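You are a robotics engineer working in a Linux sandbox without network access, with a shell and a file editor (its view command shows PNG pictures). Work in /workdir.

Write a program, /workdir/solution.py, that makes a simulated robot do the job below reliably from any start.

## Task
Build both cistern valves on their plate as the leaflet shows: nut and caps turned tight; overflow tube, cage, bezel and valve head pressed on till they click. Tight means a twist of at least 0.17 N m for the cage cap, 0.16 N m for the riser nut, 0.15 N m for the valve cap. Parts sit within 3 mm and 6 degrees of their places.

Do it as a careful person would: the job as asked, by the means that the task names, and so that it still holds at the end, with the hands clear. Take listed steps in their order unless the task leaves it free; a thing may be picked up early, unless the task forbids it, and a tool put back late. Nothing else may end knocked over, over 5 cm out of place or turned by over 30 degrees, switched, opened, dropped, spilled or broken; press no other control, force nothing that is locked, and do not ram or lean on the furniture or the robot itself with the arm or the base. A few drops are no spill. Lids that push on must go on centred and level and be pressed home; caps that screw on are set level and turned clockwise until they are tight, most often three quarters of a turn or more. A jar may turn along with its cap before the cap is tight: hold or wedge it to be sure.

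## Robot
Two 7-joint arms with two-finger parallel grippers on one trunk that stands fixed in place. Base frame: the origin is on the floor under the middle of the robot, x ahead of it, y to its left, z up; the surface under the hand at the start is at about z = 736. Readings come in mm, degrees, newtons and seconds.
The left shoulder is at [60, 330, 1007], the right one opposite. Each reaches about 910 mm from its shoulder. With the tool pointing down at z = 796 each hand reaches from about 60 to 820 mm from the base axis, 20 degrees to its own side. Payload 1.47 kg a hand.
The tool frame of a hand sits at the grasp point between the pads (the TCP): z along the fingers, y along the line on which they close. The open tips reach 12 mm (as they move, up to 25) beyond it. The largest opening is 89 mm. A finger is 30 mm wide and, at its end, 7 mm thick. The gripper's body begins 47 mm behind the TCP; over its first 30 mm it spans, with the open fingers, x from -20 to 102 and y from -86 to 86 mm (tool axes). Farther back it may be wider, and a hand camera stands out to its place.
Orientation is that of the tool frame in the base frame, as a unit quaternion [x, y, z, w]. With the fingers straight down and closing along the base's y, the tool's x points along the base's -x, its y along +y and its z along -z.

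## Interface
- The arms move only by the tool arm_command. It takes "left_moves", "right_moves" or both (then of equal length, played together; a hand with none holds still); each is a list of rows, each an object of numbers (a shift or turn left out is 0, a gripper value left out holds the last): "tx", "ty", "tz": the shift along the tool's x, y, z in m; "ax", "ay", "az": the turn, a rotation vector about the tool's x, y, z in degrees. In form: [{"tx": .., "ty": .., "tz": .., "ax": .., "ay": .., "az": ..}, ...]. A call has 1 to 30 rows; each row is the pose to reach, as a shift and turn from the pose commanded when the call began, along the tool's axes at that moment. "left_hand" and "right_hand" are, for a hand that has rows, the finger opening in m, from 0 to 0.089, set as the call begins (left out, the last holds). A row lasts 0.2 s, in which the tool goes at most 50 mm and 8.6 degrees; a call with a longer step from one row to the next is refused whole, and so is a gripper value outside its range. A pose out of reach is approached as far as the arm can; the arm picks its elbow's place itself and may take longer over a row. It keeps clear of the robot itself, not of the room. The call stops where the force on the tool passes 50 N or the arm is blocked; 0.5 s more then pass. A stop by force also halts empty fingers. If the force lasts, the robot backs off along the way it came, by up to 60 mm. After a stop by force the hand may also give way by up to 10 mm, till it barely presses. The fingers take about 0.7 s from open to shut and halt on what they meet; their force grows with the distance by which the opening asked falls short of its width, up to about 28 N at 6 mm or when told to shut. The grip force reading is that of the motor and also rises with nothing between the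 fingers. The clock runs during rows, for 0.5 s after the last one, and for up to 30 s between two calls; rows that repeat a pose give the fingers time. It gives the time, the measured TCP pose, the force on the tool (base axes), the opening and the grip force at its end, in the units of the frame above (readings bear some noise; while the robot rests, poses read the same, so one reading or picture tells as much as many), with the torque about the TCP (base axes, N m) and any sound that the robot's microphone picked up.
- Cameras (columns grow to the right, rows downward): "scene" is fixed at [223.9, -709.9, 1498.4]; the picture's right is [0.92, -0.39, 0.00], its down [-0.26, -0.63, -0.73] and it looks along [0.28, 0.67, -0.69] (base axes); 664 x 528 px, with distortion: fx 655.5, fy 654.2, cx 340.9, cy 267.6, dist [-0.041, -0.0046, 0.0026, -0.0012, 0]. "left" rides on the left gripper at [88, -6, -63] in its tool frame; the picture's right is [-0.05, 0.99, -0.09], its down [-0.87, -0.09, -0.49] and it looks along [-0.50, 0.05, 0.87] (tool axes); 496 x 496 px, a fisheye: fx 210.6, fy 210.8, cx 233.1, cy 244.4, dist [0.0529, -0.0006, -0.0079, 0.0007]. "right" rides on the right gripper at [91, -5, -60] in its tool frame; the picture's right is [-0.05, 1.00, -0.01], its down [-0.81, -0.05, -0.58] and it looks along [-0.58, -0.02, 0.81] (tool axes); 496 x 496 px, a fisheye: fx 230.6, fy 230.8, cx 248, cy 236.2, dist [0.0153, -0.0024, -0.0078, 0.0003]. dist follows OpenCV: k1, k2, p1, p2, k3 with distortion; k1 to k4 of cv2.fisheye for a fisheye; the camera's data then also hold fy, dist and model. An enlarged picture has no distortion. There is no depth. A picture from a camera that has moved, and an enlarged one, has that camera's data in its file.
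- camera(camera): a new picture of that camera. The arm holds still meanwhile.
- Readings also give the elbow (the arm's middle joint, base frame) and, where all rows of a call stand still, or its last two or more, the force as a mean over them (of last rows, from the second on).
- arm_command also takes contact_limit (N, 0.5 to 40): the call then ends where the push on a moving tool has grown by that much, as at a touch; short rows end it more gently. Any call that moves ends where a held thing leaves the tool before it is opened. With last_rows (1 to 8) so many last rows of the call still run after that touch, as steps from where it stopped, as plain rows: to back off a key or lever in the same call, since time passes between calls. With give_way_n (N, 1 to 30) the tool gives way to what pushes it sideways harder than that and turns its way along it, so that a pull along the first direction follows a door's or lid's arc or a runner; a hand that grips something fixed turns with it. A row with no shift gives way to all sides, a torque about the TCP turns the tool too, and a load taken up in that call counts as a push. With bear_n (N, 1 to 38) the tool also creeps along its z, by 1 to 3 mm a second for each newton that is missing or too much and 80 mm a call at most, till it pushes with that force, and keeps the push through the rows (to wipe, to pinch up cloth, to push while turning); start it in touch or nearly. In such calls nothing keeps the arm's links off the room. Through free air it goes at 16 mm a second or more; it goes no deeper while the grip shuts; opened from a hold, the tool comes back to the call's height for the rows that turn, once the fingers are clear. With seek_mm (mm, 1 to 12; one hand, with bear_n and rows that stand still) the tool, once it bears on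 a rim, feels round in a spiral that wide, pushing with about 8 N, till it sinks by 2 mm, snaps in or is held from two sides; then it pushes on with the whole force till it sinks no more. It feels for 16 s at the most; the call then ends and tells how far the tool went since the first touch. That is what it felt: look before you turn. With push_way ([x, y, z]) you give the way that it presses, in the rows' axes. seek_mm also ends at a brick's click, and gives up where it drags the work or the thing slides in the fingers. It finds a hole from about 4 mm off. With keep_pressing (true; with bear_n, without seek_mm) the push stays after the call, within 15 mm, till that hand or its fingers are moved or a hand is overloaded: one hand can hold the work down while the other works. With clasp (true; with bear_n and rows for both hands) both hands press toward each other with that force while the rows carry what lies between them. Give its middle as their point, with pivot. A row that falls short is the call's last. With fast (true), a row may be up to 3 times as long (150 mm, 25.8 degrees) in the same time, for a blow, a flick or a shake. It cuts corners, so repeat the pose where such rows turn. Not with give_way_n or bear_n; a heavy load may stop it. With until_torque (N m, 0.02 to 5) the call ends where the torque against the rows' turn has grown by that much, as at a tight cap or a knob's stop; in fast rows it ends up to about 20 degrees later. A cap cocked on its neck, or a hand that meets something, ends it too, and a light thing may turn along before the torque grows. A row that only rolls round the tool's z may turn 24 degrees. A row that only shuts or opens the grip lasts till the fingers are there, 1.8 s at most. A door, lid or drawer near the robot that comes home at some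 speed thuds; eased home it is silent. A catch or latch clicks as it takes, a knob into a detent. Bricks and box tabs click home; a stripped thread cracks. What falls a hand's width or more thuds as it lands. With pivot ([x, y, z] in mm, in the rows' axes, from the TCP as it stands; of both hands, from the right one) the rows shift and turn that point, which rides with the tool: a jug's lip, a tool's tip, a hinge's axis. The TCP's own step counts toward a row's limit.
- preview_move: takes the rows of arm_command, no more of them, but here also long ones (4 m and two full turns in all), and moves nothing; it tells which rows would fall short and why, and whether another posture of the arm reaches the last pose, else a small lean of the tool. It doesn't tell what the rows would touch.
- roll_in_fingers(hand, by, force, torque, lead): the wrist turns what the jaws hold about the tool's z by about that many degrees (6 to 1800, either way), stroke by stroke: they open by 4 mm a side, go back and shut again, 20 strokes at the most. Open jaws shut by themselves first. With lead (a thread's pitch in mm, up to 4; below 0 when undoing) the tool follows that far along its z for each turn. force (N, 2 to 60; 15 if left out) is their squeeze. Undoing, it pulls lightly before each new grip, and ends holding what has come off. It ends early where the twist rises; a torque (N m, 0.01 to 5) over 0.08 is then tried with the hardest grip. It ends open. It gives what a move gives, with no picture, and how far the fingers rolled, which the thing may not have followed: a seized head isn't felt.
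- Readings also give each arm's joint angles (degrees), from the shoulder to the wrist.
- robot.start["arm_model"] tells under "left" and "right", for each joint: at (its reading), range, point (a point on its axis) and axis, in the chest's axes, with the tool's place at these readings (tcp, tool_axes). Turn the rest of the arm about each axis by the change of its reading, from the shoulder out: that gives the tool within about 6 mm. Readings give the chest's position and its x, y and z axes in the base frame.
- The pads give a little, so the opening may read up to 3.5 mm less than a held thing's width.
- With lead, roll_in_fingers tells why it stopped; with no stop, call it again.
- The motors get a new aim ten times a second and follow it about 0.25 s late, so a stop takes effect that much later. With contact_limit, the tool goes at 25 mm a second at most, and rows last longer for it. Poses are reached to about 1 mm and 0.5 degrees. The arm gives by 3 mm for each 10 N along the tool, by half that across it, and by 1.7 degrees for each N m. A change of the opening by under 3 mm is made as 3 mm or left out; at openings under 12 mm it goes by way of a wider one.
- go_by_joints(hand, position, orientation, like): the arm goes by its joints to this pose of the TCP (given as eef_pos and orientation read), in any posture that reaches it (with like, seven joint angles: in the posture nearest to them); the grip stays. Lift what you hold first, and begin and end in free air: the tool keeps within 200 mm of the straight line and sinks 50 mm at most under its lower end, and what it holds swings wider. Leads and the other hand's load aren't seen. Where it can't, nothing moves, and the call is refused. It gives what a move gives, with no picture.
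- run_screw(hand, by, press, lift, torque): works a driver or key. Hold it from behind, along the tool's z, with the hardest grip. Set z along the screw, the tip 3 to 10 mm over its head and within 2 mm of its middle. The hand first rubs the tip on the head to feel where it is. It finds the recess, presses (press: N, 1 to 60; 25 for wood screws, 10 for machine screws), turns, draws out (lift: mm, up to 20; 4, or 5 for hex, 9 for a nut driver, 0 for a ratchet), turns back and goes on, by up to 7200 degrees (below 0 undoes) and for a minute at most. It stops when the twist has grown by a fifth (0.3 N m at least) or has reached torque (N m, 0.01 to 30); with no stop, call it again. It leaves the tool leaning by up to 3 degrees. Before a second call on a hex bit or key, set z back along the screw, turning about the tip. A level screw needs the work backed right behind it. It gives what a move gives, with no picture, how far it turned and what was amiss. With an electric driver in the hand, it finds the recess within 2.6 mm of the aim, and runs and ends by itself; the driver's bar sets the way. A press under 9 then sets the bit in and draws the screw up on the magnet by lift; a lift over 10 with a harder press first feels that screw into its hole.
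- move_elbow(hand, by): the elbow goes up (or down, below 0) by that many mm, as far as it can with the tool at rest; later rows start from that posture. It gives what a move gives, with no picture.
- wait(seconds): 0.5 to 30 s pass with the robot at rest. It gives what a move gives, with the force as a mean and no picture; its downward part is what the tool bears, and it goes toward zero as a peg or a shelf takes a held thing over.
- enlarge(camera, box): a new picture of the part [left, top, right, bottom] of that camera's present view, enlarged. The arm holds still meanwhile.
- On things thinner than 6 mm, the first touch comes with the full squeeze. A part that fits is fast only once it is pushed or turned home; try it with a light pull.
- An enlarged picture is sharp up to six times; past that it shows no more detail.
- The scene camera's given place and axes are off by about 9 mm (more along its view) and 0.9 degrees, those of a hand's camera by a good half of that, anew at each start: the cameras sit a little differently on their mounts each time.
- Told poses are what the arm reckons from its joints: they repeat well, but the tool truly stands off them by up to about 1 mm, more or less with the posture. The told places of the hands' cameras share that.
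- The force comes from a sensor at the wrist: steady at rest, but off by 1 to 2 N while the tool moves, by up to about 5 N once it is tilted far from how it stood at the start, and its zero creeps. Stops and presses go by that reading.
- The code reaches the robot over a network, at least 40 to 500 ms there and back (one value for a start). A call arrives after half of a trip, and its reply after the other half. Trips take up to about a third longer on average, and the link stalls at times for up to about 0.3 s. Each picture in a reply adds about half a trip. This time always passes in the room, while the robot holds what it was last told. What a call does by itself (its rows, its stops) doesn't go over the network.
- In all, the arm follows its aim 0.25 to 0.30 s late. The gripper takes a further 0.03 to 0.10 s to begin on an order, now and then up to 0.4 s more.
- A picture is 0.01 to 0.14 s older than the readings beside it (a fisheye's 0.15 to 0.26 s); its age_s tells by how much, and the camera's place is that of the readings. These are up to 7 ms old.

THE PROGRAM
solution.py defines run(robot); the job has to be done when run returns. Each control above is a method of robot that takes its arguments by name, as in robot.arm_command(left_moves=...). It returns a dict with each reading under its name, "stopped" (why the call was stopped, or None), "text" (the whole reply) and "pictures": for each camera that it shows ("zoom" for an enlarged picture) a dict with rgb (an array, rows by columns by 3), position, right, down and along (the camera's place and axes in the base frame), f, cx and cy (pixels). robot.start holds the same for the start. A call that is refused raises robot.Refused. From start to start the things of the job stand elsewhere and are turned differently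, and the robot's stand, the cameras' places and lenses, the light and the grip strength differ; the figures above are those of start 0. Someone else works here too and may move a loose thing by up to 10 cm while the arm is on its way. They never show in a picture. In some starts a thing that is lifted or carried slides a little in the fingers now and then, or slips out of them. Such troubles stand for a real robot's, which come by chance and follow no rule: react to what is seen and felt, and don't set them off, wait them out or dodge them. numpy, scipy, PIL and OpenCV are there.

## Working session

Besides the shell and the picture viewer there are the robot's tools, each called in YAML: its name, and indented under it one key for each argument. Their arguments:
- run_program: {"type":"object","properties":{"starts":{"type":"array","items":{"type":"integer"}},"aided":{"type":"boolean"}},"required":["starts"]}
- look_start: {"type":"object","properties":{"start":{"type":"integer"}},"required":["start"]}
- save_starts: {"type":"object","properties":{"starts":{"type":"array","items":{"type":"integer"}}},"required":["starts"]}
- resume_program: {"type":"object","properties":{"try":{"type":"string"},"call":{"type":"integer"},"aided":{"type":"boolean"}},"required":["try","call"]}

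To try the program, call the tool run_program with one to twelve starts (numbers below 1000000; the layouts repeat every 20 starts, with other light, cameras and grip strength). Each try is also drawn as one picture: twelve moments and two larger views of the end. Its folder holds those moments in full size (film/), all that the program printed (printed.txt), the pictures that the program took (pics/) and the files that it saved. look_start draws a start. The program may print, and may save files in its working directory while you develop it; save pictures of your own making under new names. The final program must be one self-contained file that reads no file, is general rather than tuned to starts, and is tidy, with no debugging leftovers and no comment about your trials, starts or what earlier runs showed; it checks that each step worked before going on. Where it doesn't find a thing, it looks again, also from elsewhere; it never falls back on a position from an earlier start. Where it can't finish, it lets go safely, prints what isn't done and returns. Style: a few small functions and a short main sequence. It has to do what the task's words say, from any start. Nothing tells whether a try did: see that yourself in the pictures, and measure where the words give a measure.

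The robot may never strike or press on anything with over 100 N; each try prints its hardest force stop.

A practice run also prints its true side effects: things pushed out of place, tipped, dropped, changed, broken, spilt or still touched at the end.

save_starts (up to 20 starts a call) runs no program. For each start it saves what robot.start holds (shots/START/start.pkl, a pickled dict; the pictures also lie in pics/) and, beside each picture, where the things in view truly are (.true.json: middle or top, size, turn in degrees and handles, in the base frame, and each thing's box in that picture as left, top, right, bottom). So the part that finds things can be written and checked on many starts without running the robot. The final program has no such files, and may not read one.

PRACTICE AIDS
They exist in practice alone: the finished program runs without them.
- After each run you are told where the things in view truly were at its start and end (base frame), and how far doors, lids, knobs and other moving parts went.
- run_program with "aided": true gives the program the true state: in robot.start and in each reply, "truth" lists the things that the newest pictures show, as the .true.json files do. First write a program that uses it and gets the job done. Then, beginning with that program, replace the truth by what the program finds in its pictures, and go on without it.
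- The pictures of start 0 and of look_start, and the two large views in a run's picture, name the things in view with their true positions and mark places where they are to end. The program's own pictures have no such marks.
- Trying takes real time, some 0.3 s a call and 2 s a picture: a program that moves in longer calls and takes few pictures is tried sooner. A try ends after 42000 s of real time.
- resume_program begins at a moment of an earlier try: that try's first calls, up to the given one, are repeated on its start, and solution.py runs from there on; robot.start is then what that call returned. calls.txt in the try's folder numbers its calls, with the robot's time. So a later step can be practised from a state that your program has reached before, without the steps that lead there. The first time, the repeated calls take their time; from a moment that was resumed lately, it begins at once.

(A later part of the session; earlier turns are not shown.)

```bash
cd /workdir && wc -l src/*.py && cat src/1_parts.py && cat src/3_arm.py
```

```text
  281 src/1_parts.py
  152 src/2_vision.py
  289 src/3_arm.py
  130 src/4_survey.py
  131 src/5_work.py
  212 src/6_hands.py
  193 src/7_fit.py
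  101 src/8_main.py
 1489 total
"""Builds the fill valve and the flush valve on their plate, in the leaflet's order.

Every part is a body of revolution. It is found, and later measured in the hand, by fitting its
outline to the edges in the hand cameras' pictures. Units: mm, degrees, newtons, base frame.
"""
import itertools
from contextlib import suppress
from dataclasses import dataclass, replace

import cv2
import numpy as np
from scipy import ndimage
from scipy.spatial import ConvexHull, cKDTree
from scipy.spatial.transform import Rotation

UP = np.array([0, 0, 1.0])
FLAT = np.array([1, 1, 0.0])


class Trouble(Exception):
    """A step did not go as it should."""


# ---------------------------------------------------------------- geometry

def norm(v):
    return np.linalg.norm(v, axis=-1)


def unit(v):
    return v / np.maximum(norm(v), 1e-9)[..., None]


def turn(vector):
    return Rotation.from_rotvec(vector, degrees=True).as_matrix()


def turn_vector(matrix):
    return Rotation.from_matrix(matrix).as_rotvec(degrees=True)


def swing(a, b):
    """The shortest turn from direction a to direction b, as a vector."""
    axis = np.cross(a, b)
    return unit(axis) * np.degrees(np.arctan2(norm(axis), a @ b))


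def heading(angle):
    return np.array([np.cos(np.radians(angle)), np.sin(np.radians(angle)), 0])


def bearing(v):
    return np.degrees(np.arctan2(v[1], v[0]))


def wrap(angle, period=360):
    return (angle + period / 2) % period - period / 2


def frame(z, x):
    y = unit(np.cross(z, x))
    return np.array([np.cross(y, unit(z)), y, unit(z)]).T


def grid(xs, ys, zs):
    return np.stack(np.meshgrid(xs, ys, zs, indexing="ij"), -1).reshape(-1, 3)


# ---------------------------------------------------------------- the parts

class Shape:
    """A body of revolution, from closed sections of (radius, height[, chamfer]) corners."""

    def __init__(self, *sections):
        loops = []
        for section in sections:
            points = np.array([corner[:2] for corner in section], float)
            loop = []
            for a, b, c, corner in zip(np.roll(points, 1, 0), points, np.roll(points, -1, 0), section):
                loop += [b + corner[2] * unit(end - b) for end in (a, c)] if corner[2:] else [b]
            loops.append(np.array(loop))
        self.corner = np.vstack(loops)
        self.side = np.vstack([np.roll(loop, -1, 0) - loop for loop in loops])
        self.normal = unit(self.side)[:, ::-1] * [1, -1]
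        self.last_normal = unit(np.vstack([loop - np.roll(loop, 1, 0) for loop in loops]))[:, ::-1] * [1, -1]
        self.radius, self.height = self.corner.max(0)
        self.skin = np.array([r * heading(angle) + z * UP
                              for r, z in self.along_sides(np.ceil(norm(self.side) / 6))[1]
                              for angle in np.linspace(0, 360, int(r) + 2)[1:]])

    def along_sides(self, counts):
        counts = counts.astype(int)
        side = np.repeat(np.arange(len(counts)), counts)
        share = np.concatenate([(np.arange(n) + 0.5) / max(n, 1) for n in counts])
        return side, self.corner[side] + share[:, None] * self.side[side]

    def radius_between(self, low, high):
        ends = np.sort([self.corner[:, 1], self.corner[:, 1] + self.side[:, 1]], 0)
        return self.corner[(ends[1] > low) & (ends[0] < high), 0].max()

    def hides(self, points, eye):
        """Which lines of sight from the points to the eye pass through the shape."""
        ray, start = unit(eye - points)[:, None], points[:, None]
        (r0, z0), (dr, dz) = self.corner.T, self.side.T
        dz = np.where(abs(dz) < 0.01, 0.01, dz)
        r, dr = r0 + dr / dz * (start[..., 2] - z0), dr / dz * ray[..., 2]
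        a = (ray * ray) @ FLAT - dr * dr + 1e-12
        b = (ray * start) @ FLAT - r * dr
        square = b * b - a * ((start * start) @ FLAT - r * r)
        way = (np.sqrt(abs(square)) * np.array([1, -1])[:, None, None] - b) / a
        share = (start[..., 2] + way * ray[..., 2] - z0) / dz
        return ((square > 0) & (way > 0.3) & (share > 0) & (share < 1)).any((0, 2))

    def outline(self, distance, height, count):
        """Points and tangents of the edges seen from (distance, 0, height), and which are contours."""
        angle = np.arange(count) * 2 * np.pi / count
        cos, sin = np.cos(angle), np.sin(angle)
        r, z = self.corner.T[..., None]
        one, other = [n[:, :1] * (distance * cos - r) + n[:, 1:] * (height - z) > 0
                      for n in (self.normal, self.last_normal)]
        i, j = np.nonzero((one | other) & (r > 0))
        edges = [np.c_[r[i, 0] * cos[j], r[i, 0] * sin[j], z[i, 0], -sin[j], cos[j], 0 * j, (one ^ other)[i, j]]]
        i, at = self.along_sides(np.where(self.normal[:, 0] > 0.3, norm(self.side) * count / 120, 0))
        (r, z), (dr, dz) = at.T, unit(self.side[i]).T
        cos = (r + dr / dz * (height - z)) / max(distance, 1e-6)
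        for sin in np.sqrt(abs(1 - cos * cos)) * [[1], [-1]]:
            edges.append(np.c_[r * cos, r * sin, z, dr * cos, dr * sin, dz, r > 0][abs(cos) < 1])
        edges = np.vstack(edges)
        edges = edges[~self.hides(edges[:, :3], np.array([distance, 0, height]))]
        return edges[:, :3], edges[:, 3:6], edges[:, 6] > 0


def ring(inner, outer, height, chamfer=0.8):
    return Shape([(inner, 0, chamfer), (outer, 0, chamfer), (outer, height), (inner, height)])


SHAPES = {
    "seat": Shape([(30, 6), (30, 0), (35.7, 0), (35.7, 8), (32.55, 8), (32.55, 16.15, 1.3), (28.5, 16.15, 1.8),
                   (28.5, 6.15), (19.18, 6.15)]),
    "outlet": Shape([(0, 6), (19.18, 6.15), (0, 6.15)]),
    "inlet": Shape([(0, 0), (15.2, 0), (15.2, 18.1), (8.7, 18.1), (8.7, 56.6), (6.5, 56.6), (6.5, 18), (0, 18)]),
    "cone washer": Shape([(9.25, 0, 0.6), (14.4, 0), (14.4, 5.5), (13.15, 7.55), (9.25, 7.55)]),
    "outlet seal": Shape([(11.1, 0), (27.75, 0, 1.2), (27.75, 3.7), (14.25, 3.7), (14.25, 17.1), (11.1, 17.1, 0.85)]),
    "grit filter": Shape([(0, 0), (5.55, 0, 0.9), (5.55, 11.4), (8.05, 11.4, 0.5), (8.05, 20.8), (6.5, 20.8),
                          (0, 20.8)]),
    "overflow tube": Shape([(7, 0), (10.55, 0, 0.7), (10.55, 11.8), (13.5, 11.8), (13.5, 23), (18.3, 23, 0.4),
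                            (18.3, 26.5), (13.5, 26.5), (13.5, 103.9, 1), (11.5, 103.9), (11.5, 14), (7, 14)]),
    "riser pipe": Shape([(9.15, 0, 0.85), (14.8, 0), (14.8, 3.15), (12.3, 3.15), (12.3, 90, 0.75), (9.15, 90)]),
    "half flush float": ring(14, 21.15, 25),
    "riser nut": Shape([(15.75, 0, 0.8), (19.55, 0), (19.55, 22.7, 0.9), (12.8, 22.7), (12.8, 19.6), (15.75, 19.6)]),
    "float spacer": ring(14, 17.3, 17.1),
    "float stop": ring(13.05, 16.5, 13.3),
    "full flush float": ring(14, 21.15, 17.1),
    "fill float": ring(13, 25.95, 40, 1.45),
    "valve cage": Shape([(32.6, 0, 0.6), (35.6, 0), (35.6, 10.5), (32.6, 10.5)],
                        [(22.45, 37.1), (25, 37.1), (25, 98.5), (20.85, 107.5), (20.85, 117.3), (18.3, 117.3),
                         (18.3, 102.5), (22.45, 98)]),
    "valve head": Shape([(12.7, 0, 0.85), (15.85, 0), (15.85, 12.6), (18.2, 14.6), (18.2, 28.7, 0.6),
                         (15.2, 28.7, 0.5), (15.2, 18.6), (0, 18.6), (0, 13.2), (12.7, 13.2)]),
    "cage cap": Shape([(21.5, 0, 0.9), (24.95, 0), (24.95, 14.5), (13.5, 14.5), (13.5, 23.95, 0.8), (7.95, 23.95),
                       (7.95, 11.1), (21.5, 11.1)]),
    "diaphragm": Shape([(0, 0), (14.45, 0, 1.2), (14.45, 4), (6.15, 4), (6.15, 15.2), (0, 15.2)]),
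    "button bezel": Shape([(14.7, 0), (17.35, 0), (17.35, 9.3), (23.2, 11.5), (23.2, 27.2), (23.75, 27.2),
                           (23.75, 28.7), (20.5, 28.7), (20.5, 13.2), (0, 13.2), (0, 9.5), (14.7, 9.5)]),
    "valve cap": Shape([(18.75, 0, 0.8), (21.95, 0), (21.95, 17.1, 1.2), (0, 17.1), (0, 14.5), (18.75, 14.5)]),
    "ring button": ring(11.15, 19.2, 22.8),
    "centre button": Shape([(0, 0), (10.55, 0, 0.8), (10.55, 26.3, 1.3), (0, 26.3)]),
}
TINTS = {  # log red/green and log blue/green against the plate; the other parts are white, grey or black
    "outlet seal": (0.9, -0.15), "grit filter": (-0.27, -0.33), "half flush float": (-0.17, 0.33),
    "float spacer": (0.3, -1.15), "float stop": (0.6, -0.6), "full flush float": (-0.34, -0.5),
    "fill float": (-0.43, -0.07), "diaphragm": (0.9, -0.2), "valve cap": (-0.44, 0.48), "ring button": (0.17, -0.16),
}
RUBBER = {"cone washer": 1.8, "outlet seal": 8, "diaphragm": 4}  # by how much the fingers squeeze them
PITCH = 2  # of the threads
CAGE_REST = (45.5, 5)  # where the lying cage bears at its wide end (radius, height)


@dataclass(frozen=True)
class Step:
    """One part's turn in the leaflet."""
    name: str
    post: str  # what it is centred on
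    level: float  # its lower face above the plate, once home
    hold: float  # how far below its top the fingertips reach
    rest: float = 0  # how far above home it stops by itself
    push: float = 4  # N that it may take to go home
    clicks: bool = False
    torque: float = 0  # N m, if it screws on
    neck: float = 0  # how far up inside it the bore narrows to its post


LEAFLET = [
    Step("cone washer", "inlet", 19, 6.5, 0, 10),
    Step("outlet seal", "outlet", 7, 12.5, 10, 22),
    Step("grit filter", "inlet", 45.6, 7.5, 7, 36),
    Step("overflow tube", "outlet seal", 12.6, 30, 5, 42, clicks=True),
    Step("riser pipe", "inlet", 26.6, 30),
    Step("half flush float", "overflow tube", 41, 9),
    Step("riser nut", "riser pipe", 10.6, 7, 10, torque=0.16, neck=19.6),
    Step("float spacer", "overflow tube", 66.2, 13),
    Step("float stop", "riser pipe", 33.7, 6),
    Step("full flush float", "overflow tube", 83.3, 13),
    Step("fill float", "riser pipe", 47.4, 25),
    Step("valve cage", "seat", 8.6, 45, 2, 42, clicks=True),
    Step("valve head", "riser pipe", 102.4, 16, 10.5, 42, clicks=True),
    Step("cage cap", "valve cage", 115.4, 15, 4, torque=0.17),
    Step("diaphragm", "valve head", 121.6, 5.5),
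    Step("button bezel", "cage cap", 130.5, 16, 2.5, 42, clicks=True),
    Step("valve cap", "valve head", 123.4, 6.5, 4, torque=0.15),
    Step("ring button", "button bezel", 143.8, 6),
    Step("centre button", "ring button", 143.8, 6),
]


@dataclass(frozen=True)
class Body:
    """A part at a place: the middle of its lower face, the way to its top, and the kit's size."""
    name: str
    foot: np.ndarray
    axis: np.ndarray
    scale: float
    squash: tuple = (0, 0, 0)  # which way, and by what share, the fingers flatten it

    @property
    def shape(self):
        return SHAPES[self.name]

    @property
    def height(self):
        return self.shape.height * self.scale

    @property
    def radius(self):
        return self.shape.radius * self.scale

    @property
    def middle(self):
        return self.foot + self.axis * self.height / 2

    @property
    def top(self):
        return self.foot + self.axis * self.height

    @property
    def upright(self):
        return self.axis[2] > 0.9

    @property
    def axes(self):
        return frame(self.axis, np.array([0.7, 0.3, 0.65]))

    @property
    def skin(self):
        return self.foot + self.scale * self.shape.skin @ self.axes.T

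    def moved(self, shift, rotation=np.eye(3)):
        return replace(self, foot=rotation @ self.foot + shift, axis=rotation @ self.axis, squash=rotation @ self.squash)

    def hides(self, points, eye):
        own = self.axes / self.scale
        return self.shape.hides((points - self.foot) @ own, (eye - self.foot) @ own)

    def outline(self, eye, count):
        axes = frame(self.axis, eye - self.foot + 1e-6)
        distance, _, height = (eye - self.foot) @ axes / self.scale
        points, tangents, contour = self.shape.outline(distance, height, count)
        axes = axes - np.outer(self.squash, unit(np.array(self.squash)) @ axes)
        return self.foot + self.scale * points @ axes.T, tangents @ axes.T, contour


def lying(name, scale, angle):
    """The part at rest on its side, with its middle over the origin and its top toward the angle."""
    shape = SHAPES[name]
    corners = np.vstack([shape.corner, CAGE_REST]) if name == "valve cage" else shape.corner
    faces = ConvexHull(corners).equations
    faces = faces[faces[:, 0] > 0.5]
    rises = -faces[:, 1] * shape.height / 2 - faces[:, 2]
    across, along, _ = faces[rises.argmin()]
    axis = across * heading(angle) - along * UP
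    return Body(name, scale * (rises.min() * UP - axis * shape.height / 2), axis, scale)


# ---------------------------------------------------------------- the arms

OPEN = 88.0
PALM = -46.0  # along the tool, from the TCP


def fingertip(width):
    """How far the tips reach beyond the TCP at this opening."""
    return np.sqrt(55 ** 2 - (width / 2 - 9) ** 2) - 30


@dataclass(frozen=True)
class Hand:
    """The gripper at a pose and an opening, as a set of boxes."""
    at: np.ndarray
    axes: np.ndarray
    width: float

    @property
    def boxes(self):
        half, tip = self.width / 2, fingertip(self.width)
        finger = np.array([[(-15, half, tip - 8), (15, half + 7, tip)],
                           [(-16, half, tip - 42), (16, half + 13, tip - 8)],
                           [(-18, half, -80), (18, 53 + 0.76 * half, tip - 42)]])
        rest = [[(-20, -50, -80), (29, 50, PALM)], [(-55, -45, -135), (75, 45, -80)],
                [(70, -32, -105), (116, 24, -56)], [(-55, -55, -300), (55, 55, -135)]]
        return np.vstack([finger, np.sort(finger * [1, -1, 1], 1), rest])

    @property
    def lowest(self):
        return self.at[2] + (self.boxes * self.axes[2]).min(1).sum(1).min()

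    @property
    def skin(self):
        points = [grid(*np.linspace(low, high, 8).T) for low, high in self.boxes]
        return self.at + np.vstack(points) @ self.axes.T

    def moved(self, shift, rotation=np.eye(3)):
        return Hand(rotation @ self.at + shift, rotation @ self.axes, self.width)

    def back(self, way):
        return self.moved(-way * self.axes[:, 2])

    def opened(self, by):
        return replace(self, width=min(OPEN, self.width + by))

    def gap(self, points, limit=40):
        """The least distance to the points; below zero if one is inside."""
        local = (points - self.at) @ self.axes
        local = local[(abs(local - [30, 0, -137]) < np.array([86, 87, 163]) + limit).all(1), None]
        low, high = self.boxes.transpose(1, 0, 2)
        out = np.maximum(low - local, local - high)
        return (norm(np.maximum(out, 0)) + np.minimum(out.max(2), 0)).min(initial=limit)

    def hides(self, points, eye):
        start, way = (eye - self.at) @ self.axes, (points - eye) @ self.axes + 1e-9
        cuts = (self.boxes[:6] + [[-1], [1]] - start) / way[:, None, None]
        return (np.maximum(cuts.min(2).max(2), 0) < np.minimum(cuts.max(2).min(2), 1)).any(1)


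def pointing_down(angle, lean=0):
    """Tool axes with the camera toward the angle and the fingers leaning toward the camera's side."""
    return frame(-UP, heading(angle)) @ turn([0, lean, 0])


class Arm:
    """One arm with its camera, and what it holds."""

    def __init__(self, robot, name):
        self.robot, self.name, self.side = robot, name, 1 if name == "left" else -1
        self.shoulder = np.array([60, 330 * self.side, robot.start["chest position"][2]])
        self.held = None  # a Body, in the tool's frame
        self.clicks = 0  # how many it has heard, less the pops of parts that came loose
        self.datum = np.zeros(3)  # added to its readings, so that both arms agree on the table's level
        self.read(robot.start)
        self.aim = self.hand  # the commanded pose, which the measured one wavers around
        self.lens = robot.start["pictures"][name]
        self.eye = (self.lens["position"] - self.hand.at) @ self.hand.axes
        self.sight = self.hand.axes.T @ camera_axes(self.lens)
        self.mount = np.zeros(6)  # how the camera truly sits: shift and turn in its own axes
        self.white = np.zeros(2)  # the tint that it gives the plate

    def read(self, reply):
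        self.reply = reply
        self.hand = Hand(self.datum + reply[self.name + "_eef_pos"],
                         Rotation.from_quat(reply[self.name + "_orientation"]).as_matrix(),
                         reply[self.name + "_grip_width"])
        self.force, self.moment = np.array(reply[self.name + "_force"]), np.array(reply[self.name + "_moment"])
        heard = str(reply.get("heard"))
        self.clicks += ("snap" in heard or "click" in heard) - ("pop" in heard)
        return reply

    def holds(self, body):
        self.held = body.moved(-self.hand.at @ self.hand.axes, self.hand.axes.T)

    @property
    def load(self):
        return self.held and self.held.moved(self.hand.at, self.hand.axes)

    @property
    def gripping(self):
        return self.hand.width > 5 and self.reply[self.name + "_grip_force"] > 3

    def slack(self, hand):
        """How much farther the wrist could be from the shoulder."""
        wrist = (hand.back(247).at - self.shoulder) @ hand.axes
        return 645 - np.hypot(wrist[2], norm(wrist[:2]) - 76)

    def leeway(self, hand):
        """How much nearer the wrist could come to the trunk or to the other arm's shoulder."""
        wrist = hand.back(247).at[:2]
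        return min(norm(wrist) - 240, norm(wrist - self.shoulder[:2] * [1, -1]) - 360, norm(wrist - self.shoulder[:2]) - 170)

    def within_reach(self, hand):
        for _ in range(4):
            hand = hand.moved(unit((hand.at - self.shoulder) * FLAT) * min(0, self.slack(hand)))
        return hand

    def bend(self, hand):
        """The angle between the forearm and the tool, with the elbow up."""
        wrist = hand.back(247).at - self.shoulder
        wrist -= 76 * frame(hand.axes[:, 2], wrist)[:, 0]
        drop = np.degrees(np.arccos(min(1, (norm(wrist) ** 2 + 351 ** 2 - 298 ** 2) / (702 * norm(wrist))))) + 13
        return norm(swing(turn(drop * unit(np.cross(UP, wrist))) @ unit(wrist), hand.axes[:, 2]))

    def attitude(self, hand):
        """The tool's lean from straight down (x, y) and its roll against the way from the shoulder."""
        lean = swing(-UP, hand.axes[:, 2])
        roll = bearing(turn(-lean) @ hand.axes[:, 0]) - bearing(hand.at - self.shoulder)
        middle = 25 * self.side * np.sign(self.reply[self.name + "_joint angles"][6])
        return lean + UP * (middle + wrap(roll - middle))

    def between(self, start, end, shares):
        """Poses on the straight way between two, rolling the way that the wrist can."""
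        a, b = [self.attitude(hand) + UP * bearing(hand.at - self.shoulder) for hand in (start, end)]
        return [Hand(start.at + s * (end.at - start.at), turn((a + s * (b - a)) * FLAT)
                     @ pointing_down(a[2] + s * (b[2] - a[2])), end.width) for s in shares]

    def path(self, *hands):
        """The rows' poses from here through the given ones."""
        poses = []
        for start, end in zip((self.aim, *hands), hands):
            tenth = self.between(start, end, [0.1])[0]
            count = int(max(norm(end.at - start.at) / 45, 10 * norm(turn_vector(start.axes.T @ tenth.axes)) / 7.5)) + 1
            poses += self.between(start, end, np.arange(1, count + 1) / count)
        return [self.within_reach(pose) for pose in poses]

    def rows(self, poses):
        at, axes = self.aim.at, self.aim.axes
        steps = [np.r_[(pose.at - at) @ axes / 1000, turn_vector(axes.T @ pose.axes)].tolist() for pose in poses]
        return {self.name + "_moves": [dict(zip(("tx", "ty", "tz", "ax", "ay", "az"), step)) for step in steps]}

    def follow(self, poses, width=None, **options):
        """Runs through the poses; tells whether something stopped the arm."""
        if width is not None:
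            options[self.name + "_hand"] = float(np.clip(width, 0, OPEN)) / 1000
        while poses:
            stopped = self.read(self.robot.arm_command(**self.rows(poses[:22]), **options))["stopped"]
            self.aim = self.hand if stopped else poses[:22][-1]
            if not stopped:
                poses = poses[22:]
            elif "left the tool" in stopped and self.hand.width > 5:  # lightly held rubber also sets this off
                poses = self.path(*poses[int(stopped.split()[3]) - 1:])
            else:
                return True
        return False

    def go(self, *hands, width=None):
        poses = self.path(*hands)
        stopped = self.follow(poses + 2 * poses[-1:], width)
        miss = norm(self.hand.at - poses[-1].at)
        self.aim = self.between(self.aim, self.hand, [0.3 if miss < 2 else 1])[0]
        if stopped or miss > 8:
            raise Trouble(f"the {self.name} arm did not get where it should")

    def untwist(self, height):
        """If the joints have wound up toward their ends, unwinds them at that height, near the shoulder."""
        joints = np.array(self.reply[self.name + "_joint angles"])
        if (abs(joints[[0, 2, 4]]) > (155 if self.held else [115, 115, 140])).any() or joints[5] < 0:
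            way, back = bearing(self.hand.at - self.shoulder), self.aim
            hand = Hand((self.shoulder + 450 * heading(way)) * FLAT + height * UP, pointing_down(way), back.width)
            self.aim = self.hand
            self.follow(self.path(hand))
            with suppress(self.robot.Refused):
                self.read(self.robot.go_by_joints(hand=self.name, position=(hand.at - self.datum).tolist(),
                                                  orientation=Rotation.from_matrix(hand.axes).as_quat().tolist(),
                                                  like=[-self.side * way, 10, 0, 100, 0, 70, 0]))
            self.aim = self.hand
            self.go(back.moved((height - back.at[2]) / 2 * UP), back)

    def line(self, goal, step):
        """Poses on the straight way to the goal, so many mm apart."""
        count = int(norm(goal.at - self.aim.at) / step) + 1
        return self.between(self.aim, goal, np.arange(1, count + 1) / count)

    def feel(self, goal, force, step):
        """Goes slowly to the goal; tells whether it touched something on the way."""
        return self.follow(self.line(goal, step), contact_limit=force)

    def touch(self, hand, reach):
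        """Feels for the table where the camera saw it; gives how far off it is, and corrects the camera's place."""
        self.go(hand.moved((reach + 3) * UP), width=hand.width)
        if not self.feel(hand.moved(-reach * UP), 3, 1.5):
            raise Trouble(f"the {self.name} hand did not feel the table")
        self.press(2, hand.at[2] - reach)
        rise = (self.hand.at - hand.at) * UP
        self.mount[:3] += rise @ hand.axes @ self.sight
        return rise

    def grip(self, width):
        self.follow([self.aim], width)

    def centre_on(self, point):
        """Gets the point midway between the open fingers."""
        for _ in range(5):
            across = self.hand.axes[:, 1]
            off = (point - self.hand.at) @ across
            if abs(off) > 0.35:
                self.follow([self.aim.moved(off * across)])

    def twist(self, centre):
        """The torque on the hand about the vertical through the centre."""
        return (self.moment + np.cross(self.hand.at - centre, self.force) / 1000)[2]

    @property
    def strain(self):
        """The force on the hand, with its tipping torque counted as a side force on top of a valve."""
        return self.force + np.cross(self.moment, UP) / 0.15

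    def press(self, force, floor=0):
        """Pushes straight down until it takes that force, clicks or the TCP is at the floor; then eases off.

        The arm bends outward under the push, which each step makes up for.
        """
        start, rest, clicks = self.aim, self.strain, self.clicks
        outward = unit((start.at - self.shoulder) * FLAT)
        for _ in range(40):
            push = self.strain - rest
            if self.clicks != clicks or push[2] > force or self.hand.at[2] < floor + 0.5:
                break
            sideways = (0.15 * push + 0.012 * push[2] * (start.at - self.hand.at)) * FLAT - 0.25 * outward * (push[2] > 2)
            self.follow([self.aim.moved(sideways - min(2, self.hand.at[2] - floor) * UP)])
        self.follow(self.line(replace(start, at=self.hand.at), 3))

    def seek(self):
        """Taps round the spot where the load has caught, until it sinks."""
        start = self.aim
        ways = [heading(bearing(start.axes[:, 0]) + angle) for angle in (0, 180, 60, 240, 120, 300)]
        for shift in [np.zeros(3)] + [reach * way for reach in (1.5, 3) for way in ways]:
            if shift.any():
                self.follow([self.aim.moved(2.5 * UP), start.moved(shift + 2.5 * UP)])
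                self.feel(start.moved(shift - 3 * UP), 2, 1)
            self.press(6, start.at[2] - 3)
            if self.hand.at[2] < start.at[2] - 2:
                return True
        self.follow([self.aim.moved(2.5 * UP), start.moved(2.5 * UP), start])
        return False

    def enlarge(self, way, spread):
        """A picture in that direction from the camera, reaching so many degrees to each side."""
        way, lens = way @ self.hand.axes @ self.sight, self.lens
        angle = np.arctan2(norm(way[:2]), way[2])
        pixel = unit(way[:2]) * lens["f"] * angle * (1 + lens["dist"][0] * angle ** 2) + [lens["cx"], lens["cy"]]
        half = lens["f"] * np.radians(spread)
        box = np.clip(np.r_[pixel - half, pixel + half], [0, 0, 20, 20], [476, 476, 496, 496])
        picture = self.robot.enlarge(camera=self.name, box=box.astype(int).tolist())["pictures"]["zoom"]
        axes = camera_axes(picture)
        return View(cv2.GaussianBlur(picture["rgb"].astype("f"), (0, 0), 0.8),
                    self.datum + picture["position"] + axes @ self.mount[:3], axes @ turn(self.mount[3:]),
                    picture["f"], np.array([picture["cx"], picture["cy"]]) - 0.5,
                    [self.hand, self.load] if self.held else [self.hand], self.white)

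    def look(self, body, margin=10):
        """An enlarged picture of the place where the body should be."""
        camera = self.hand.at + self.hand.axes @ self.eye
        rays = unit(body.skin - camera)
        way = unit(rays.min(0) + rays.max(0))
        return self.enlarge(way, np.degrees(np.arccos((rays @ way).min()) + margin / norm(body.middle - camera)))

    def overview(self, level):
        """A wide picture of the table under the camera."""
        ways = [turn([side, 0, 0]) @ turn([0, -ahead, 0]) @ -UP for side in (-29, 0, 29) for ahead in (-6, 25)]
        return mosaic([self.enlarge(way, 17.5) for way in ways], level)


def camera_axes(picture):
    return np.array([picture["right"], picture["down"], picture["along"]]).T
```

```bash
cd /workdir && cat src/2_vision.py src/4_survey.py
```

```text
# ---------------------------------------------------------------- seeing

PIXEL = 0.6  # mm a pixel at which outlines are searched for


@dataclass(eq=False)
class View:
    """A pinhole picture, with the camera's place and what rides in front of it: the hand and its load."""
    image: np.ndarray
    eye: np.ndarray
    axes: np.ndarray
    focal: float
    centre: np.ndarray
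    riders: list
    white: np.ndarray
    directions: np.ndarray = None

    def project(self, points):
        local = (points - self.eye) @ self.axes
        return local[..., :2] / local[..., 2:] * self.focal + self.centre

    def sample(self, image, points, outside=np.nan):
        return cv2.remap(image, self.project(points).astype("f"), None, cv2.INTER_LINEAR, borderValue=(outside,) * 3)

    def edge_map(self, near):
        """For each pixel, how clear an edge is and which way it runs (as a doubled angle)."""
        if self.directions is None:
            size = max(1, PIXEL * self.focal / ((near - self.eye) @ self.axes[:, 2]))
            image = cv2.GaussianBlur(self.image, (0, 0), 0.6 * size)
            slope = (cv2.Sobel(image, -1, 1, 0) + 1j * cv2.Sobel(image, -1, 0, 1)) * np.float32(size / 8)
            square = np.nan_to_num((slope ** 2).sum(2) * (image.mean(2) + 25) ** -2)
            square /= abs(square) + 0.03 ** 2
            self.directions = cv2.GaussianBlur(np.dstack([square.real, square.imag]), (0, 0), size)
        return self.directions

    def shows(self, points, others=()):
        shown = (self.sample(self.image, points[None])[0, :, 0] >= 0) & ((points - self.eye) @ self.axes[:, 2] > 0)
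        for thing in (*self.riders, *others):
            shown[shown] = ~thing.hides(points[shown], self.eye)
        return shown

    def outline(self, body, others=(), count=48):
        """The body's edge points that this view can show, their tangents and weights."""
        points, tangents, contour = body.outline(self.eye, count)
        shown = self.shows(points, others)
        return points[shown], tangents[shown], np.where(contour[shown], 1, 0.25)

    def edges(self, points, tangents, span):
        """The way across the outline at each point, how far off the nearest edge is, and how clear."""
        across = unit(np.cross(points - self.eye, tangents))
        step = max(span / 8, 0.6 * np.median((points - self.eye) @ self.axes[:, 2]) / self.focal)
        offsets = np.arange(-9, 10) * step
        line = points[:, None] + offsets[:, None] * across[:, None]
        values = sum(self.sample(self.image, line + k * tangents[:, None]) for k in (-0.6, 0, 0.6)) / 3
        change = np.nan_to_num(norm(values[:, 2:] - values[:, :-2]) / (values.mean((1, 2))[:, None] + 25))
        a, b, c = change[:, :-2], change[:, 1:-1], change[:, 2:]
        peaks = b * (b >= np.maximum(a, c))
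        best = np.arange(len(points)), (peaks * np.exp(-(offsets[2:-2] / span) ** 2)).argmax(1)
        fine = np.clip(0.5 * (c - a) / (2 * b - a - c + 1e-9), -1, 1)
        return across, offsets[2:-2][best[1]] + step * fine[best], np.minimum(peaks[best] / 0.08, 1) ** 2

    def tint(self, points):
        red, green, blue = np.log(np.median(np.nan_to_num(self.sample(self.image, points[None])[0]), 0) + 8)
        return np.array([red - green, blue - green])

    def off_colour(self, body, others=()):
        """How far the picture's colour is from the body's, in multiples of the usual spread."""
        points, tint = body.skin[self.shows(body.skin, (body, *others))], np.array(TINTS.get(body.name, (0.05, -0.05)))
        return norm(self.tint(points) - self.white - tint) / (0.08 + 0.25 * norm(tint)) if len(points) else 0


def mosaic(views, level):
    """Joins pictures taken from one place into one that looks straight down."""
    eye = views[0].eye
    xs, ys = np.arange(360, -190, -PIXEL), np.arange(330, -330, -PIXEL)
    points = (grid(xs, ys, [level - eye[2]]) + eye).reshape(len(xs), len(ys), 3)
    inset = np.minimum(np.arange(496), np.arange(496)[::-1])
    feather = np.clip(np.minimum.outer(inset, inset) - 1, 0, 25).astype("f")
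    image = total = 0
    for view in views:
        weight = view.sample(feather, points, 0)[..., None]
        image, total = image + weight * view.sample(view.image, points, 0), total + weight
    return View(image / np.where(total > 0, total, np.nan), eye, frame(-UP, heading(-90)), (eye[2] - level) / PIXEL,
                np.array([ys[0], xs[0]]) / PIXEL, views[0].riders, views[0].white)


def scan(body, views, shifts, others=()):
    """For each of the body's shifted places, how well the edges there run along its outline."""
    scores, total = np.zeros(len(shifts)), 10
    for view in views:
        points, tangents, weights = view.outline(body, others, 24)
        if len(points):
            way = (unit(view.project(points + tangents) - view.project(points)) @ [1, 1j]) ** 2
            found = view.sample(view.edge_map(body.middle), points + shifts[:, None], 0)
            scores -= (found[..., 0] * way.real + found[..., 1] * way.imag) @ weights
            total += weights.sum()
    return scores / total


def search(body, views, shifts):
    """The best of the shifted places: (score, body)."""
    scores = scan(body, views, shifts)
    return scores.max(), body.moved(shifts[scores.argmax()])


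def fit(body, views, shift, tilt=0, others=()):
    """Draws the outline onto the edges; gives the share of it that then lies on edges, and the body.

    Shift (to the picture's right, ahead, up) and tilt say how far off the first guess may be.
    """
    ways = np.kron(np.eye(2), frame(UP, views[0].axes[:, 0]))
    trust = ways / (np.array([*shift, tilt, tilt, tilt]) + 1e-3) ** 2 @ ways.T
    change, match = np.zeros(6), 0
    for span in (2, 1.4, 1, 0.7, 0.5, 0.5):
        matrix, vector, match, total = trust.copy(), -trust @ change, 0, 10
        for view in views:
            points, tangents, weights = view.outline(body, others)
            if len(points):
                across, offsets, clear = view.edges(points, tangents, span)
                slopes = np.c_[across, np.radians(np.cross(points - body.middle, across))]
                match, total = match + weights @ (clear * np.exp(-(offsets / 0.5) ** 2)), total + weights.sum()
                weights = 4 * weights * clear / (1 + (3 * offsets / span) ** 2) ** 2
                matrix += slopes.T * weights @ slopes
                vector += slopes.T @ (weights * offsets)
        step = np.linalg.solve(matrix, vector)
        change, match = change + step, match / total
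        axis = turn(step[3:6]) @ body.axis
        body = replace(body, foot=body.middle + step[:3] - axis * body.height / 2, axis=axis)
    return match, body


def locate(body, views, shifts, shift, tilt, others=()):
    """Fits the body where it is expected and at the likeliest of the shifted places: (match, body)."""
    scores, fits = scan(body, views, shifts, others), []
    for _ in range(5):
        best = shifts[scores.argmax()]
        scores[norm(shifts - best) < 1.3] = -1
        fits.append(fit(body.moved(best), views, shift, tilt, others))
    near, far = fit(body, views, shift, tilt, others), max(fits, key=first)
    return far if far[0] > near[0] + 0.05 else near


def around(reach, rise=0, step=1.0):
    """Shifts to all sides, and up and down."""
    ways = [step * np.arange(-(limit // step), limit // step + 1) for limit in (reach, reach, rise)]
    return grid(*ways)


def first(pair):
    return pair[0]


# ---------------------------------------------------------------- what lies where

CELL = 1.5
PLATE = grid(np.linspace(-117.3, 126.7, 50), np.linspace(-57.2, 57.2, 24), [0])  # from between its two posts
PLATE_HEIGHT = 11.2


def bare_table(views, ground):
    """Which of the ground points show as smooth table in some view."""
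    bare = np.zeros(ground.shape[:2], bool)
    for view in views:
        edges = norm(view.sample(view.edge_map(ground[0, 0]), ground)) + 0 * view.sample(view.image, ground)[..., 0]
        labels = ndimage.label(ndimage.binary_erosion(edges < 0.15 + 3 * np.nanmedian(edges)))[0]
        bare |= ndimage.binary_dilation(labels == np.bincount(labels.ravel())[1:].argmax() + 1, iterations=2)
    return bare


def grown(mask, by):
    if by < 0:
        return ~grown(~mask, -by)
    return ndimage.distance_transform_edt(~mask) * CELL <= by


def rests(name, scale, fallen):
    """The ways in which a part can rest on the origin."""
    upright = Body(name, np.zeros(3), UP, scale)
    return [upright] + [lying(name, scale, angle) for angle in range(0, 360 * fallen, 4 if upright.height > 60 else 8)]


def sightings(poses, views, cells, covered):
    """The likeliest places of a part among the cells: [(match, body, the view that shows it best)]."""
    found = []
    for pose in poses:
        places = cells
        for end in () if pose.upright else (pose.foot, pose.top):
            places = places[covered(places + 0.8 * end)]
        patches = (places[:, :2] // 70) @ [100, 1]
        for patch in np.unique(patches):
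            shifts = places[patches == patch]
            body = pose.moved(shifts.mean(0))
            near = sorted(views, key=lambda view: norm(view.eye - body.foot))[:4]
            near = [view for view in near if view.shows(body.middle[None])[0]]
            found += [(*search(body, near[:2], shifts - shifts.mean(0)), near)] if near else []
    return [(*fit(body, near[:3], *leeway(body)), near[0]) for _, body, near in sorted(found, key=first)[-10:]]


def leeway(body):
    """How far the place and the tilt of a part on the table may be off its first guess."""
    return ((3, 3, 0.7), 0) if body.upright else ((3, 3, 3), 5)


class Bench:
    """What is known of the table and of the things on it."""

    def __init__(self):
        self.level, self.scale = 740.0, 1.0
        self.fitted, self.loose = {}, {}
        self.clicks = 0  # how many the fitted parts have given
        self.hands = []  # that hold a valve meanwhile
        self.clutter = self.spots = np.zeros((0, 3))

    @property
    def plate(self):
        seat, inlet = self.fitted["seat"].foot, self.fitted["inlet"].foot
        return (seat + inlet) / 2 + self.scale * PLATE @ frame(UP, seat - inlet).T

    def obstacles(self, *but):
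        bodies = [body for name, body in {**self.fitted, **self.loose}.items() if name not in but]
        return np.vstack([self.clutter] + [thing.skin for thing in bodies + self.hands])

    def beside(self, body):
        """The obstacles other than the body and the valve that it is on."""
        return self.obstacles(body.name, *[other.name for other in self.stack(body)])

    def home(self, step):
        """The part of this step where it belongs."""
        post = self.fitted[step.post]
        level = min(body.foot[2] for body in (post, *self.stack(post))) + step.level * self.scale
        return Body(step.name, post.top * FLAT + level * UP, UP, self.scale)

    def stack(self, body):
        """The other fitted things on the same axis."""
        return [other for other in self.fitted.values()
                if other.name != body.name and norm((other.foot - body.foot) * FLAT) < 30]

    def recentre(self, post):
        """Notes where a fitted thing was just seen, and the rest of its valve with it."""
        level = self.fitted[post.name].foot[2]
        for body in self.stack(post):
            self.fitted[body.name] = replace(body, foot=post.foot + (body.foot[2] - level) * UP, axis=UP)
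        self.fitted[post.name] = post

    def take_stock(self, views, names, fallen=False):
        """Finds the named parts in the overviews, and at first what else there is to keep clear of."""
        xs, ys = np.arange(190, 1040, CELL), np.arange(-750, 750, CELL)
        ground = grid(xs, ys, [self.level]).reshape(len(xs), len(ys), 3)
        bare = ~grown(grown(~bare_table(views, ground), -2), 2)
        plate = cKDTree(self.plate[:, :2]).query(ground[..., :2], distance_upper_bound=4)[0] < 4
        large = grown(grown(~bare & ~plate, -60), 64)
        covered = grown(grown(~bare & ~plate & ~large, 18), -16)
        cells, wide = ground[grown(covered, -4)], grown(covered, 3)

        def is_covered(points):
            return wide[tuple(np.clip(((points - ground[0, 0])[:, :2] / CELL).astype(int), 0, [len(xs) - 1, len(ys) - 1]).T)]

        guesses = []
        for name in names:
            poses = rests(name, self.scale, fallen or SHAPES[name].height > 95)
            for match, body, view in sightings(poses, views, cells, is_covered):
                guesses.append((match - 0.03 * view.off_colour(body) ** 2, body))
        for score, body in sorted(guesses, key=first, reverse=True):
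            if score > 0.15 and body.name not in self.loose and not any(overlap(body, b) for b in self.loose.values()):
                self.loose[body.name] = body
        if len(self.spots):
            return
        known = cKDTree(np.vstack([self.plate] + [body.skin for body in self.loose.values()])[:, :2])
        odd = ground[::3, ::3][(~bare & ~large)[::3, ::3]]
        odd = odd[known.query(odd[:, :2])[0] > 14] + 13 * UP
        depth = np.cumsum(ndimage.maximum_filter1d(large, 30, 1) & (xs[:, None] > self.plate[:, 0].max()), 0) * CELL
        leaflet = (ground + 2.4 * depth[..., None] * UP)[::3, ::8][((depth > 0) & (depth < 120))[::3, ::8]]
        self.clutter = np.vstack([self.plate, odd, leaflet[abs(leaflet[:, 1] - self.plate[:, 1].mean()) < 450]])
        self.spots = ground[::16, ::16][grown(~large & ~plate, -45)[::16, ::16]]


def overlap(a, b):
    """Whether two parts would have to be in each other."""
    cores = [np.linspace(body.foot, body.top, 9)[2:-2] * FLAT for body in (a, b)]
    return norm(cores[0][:, None] - cores[1]).min() < 0.6 * (a.radius + b.radius)
```

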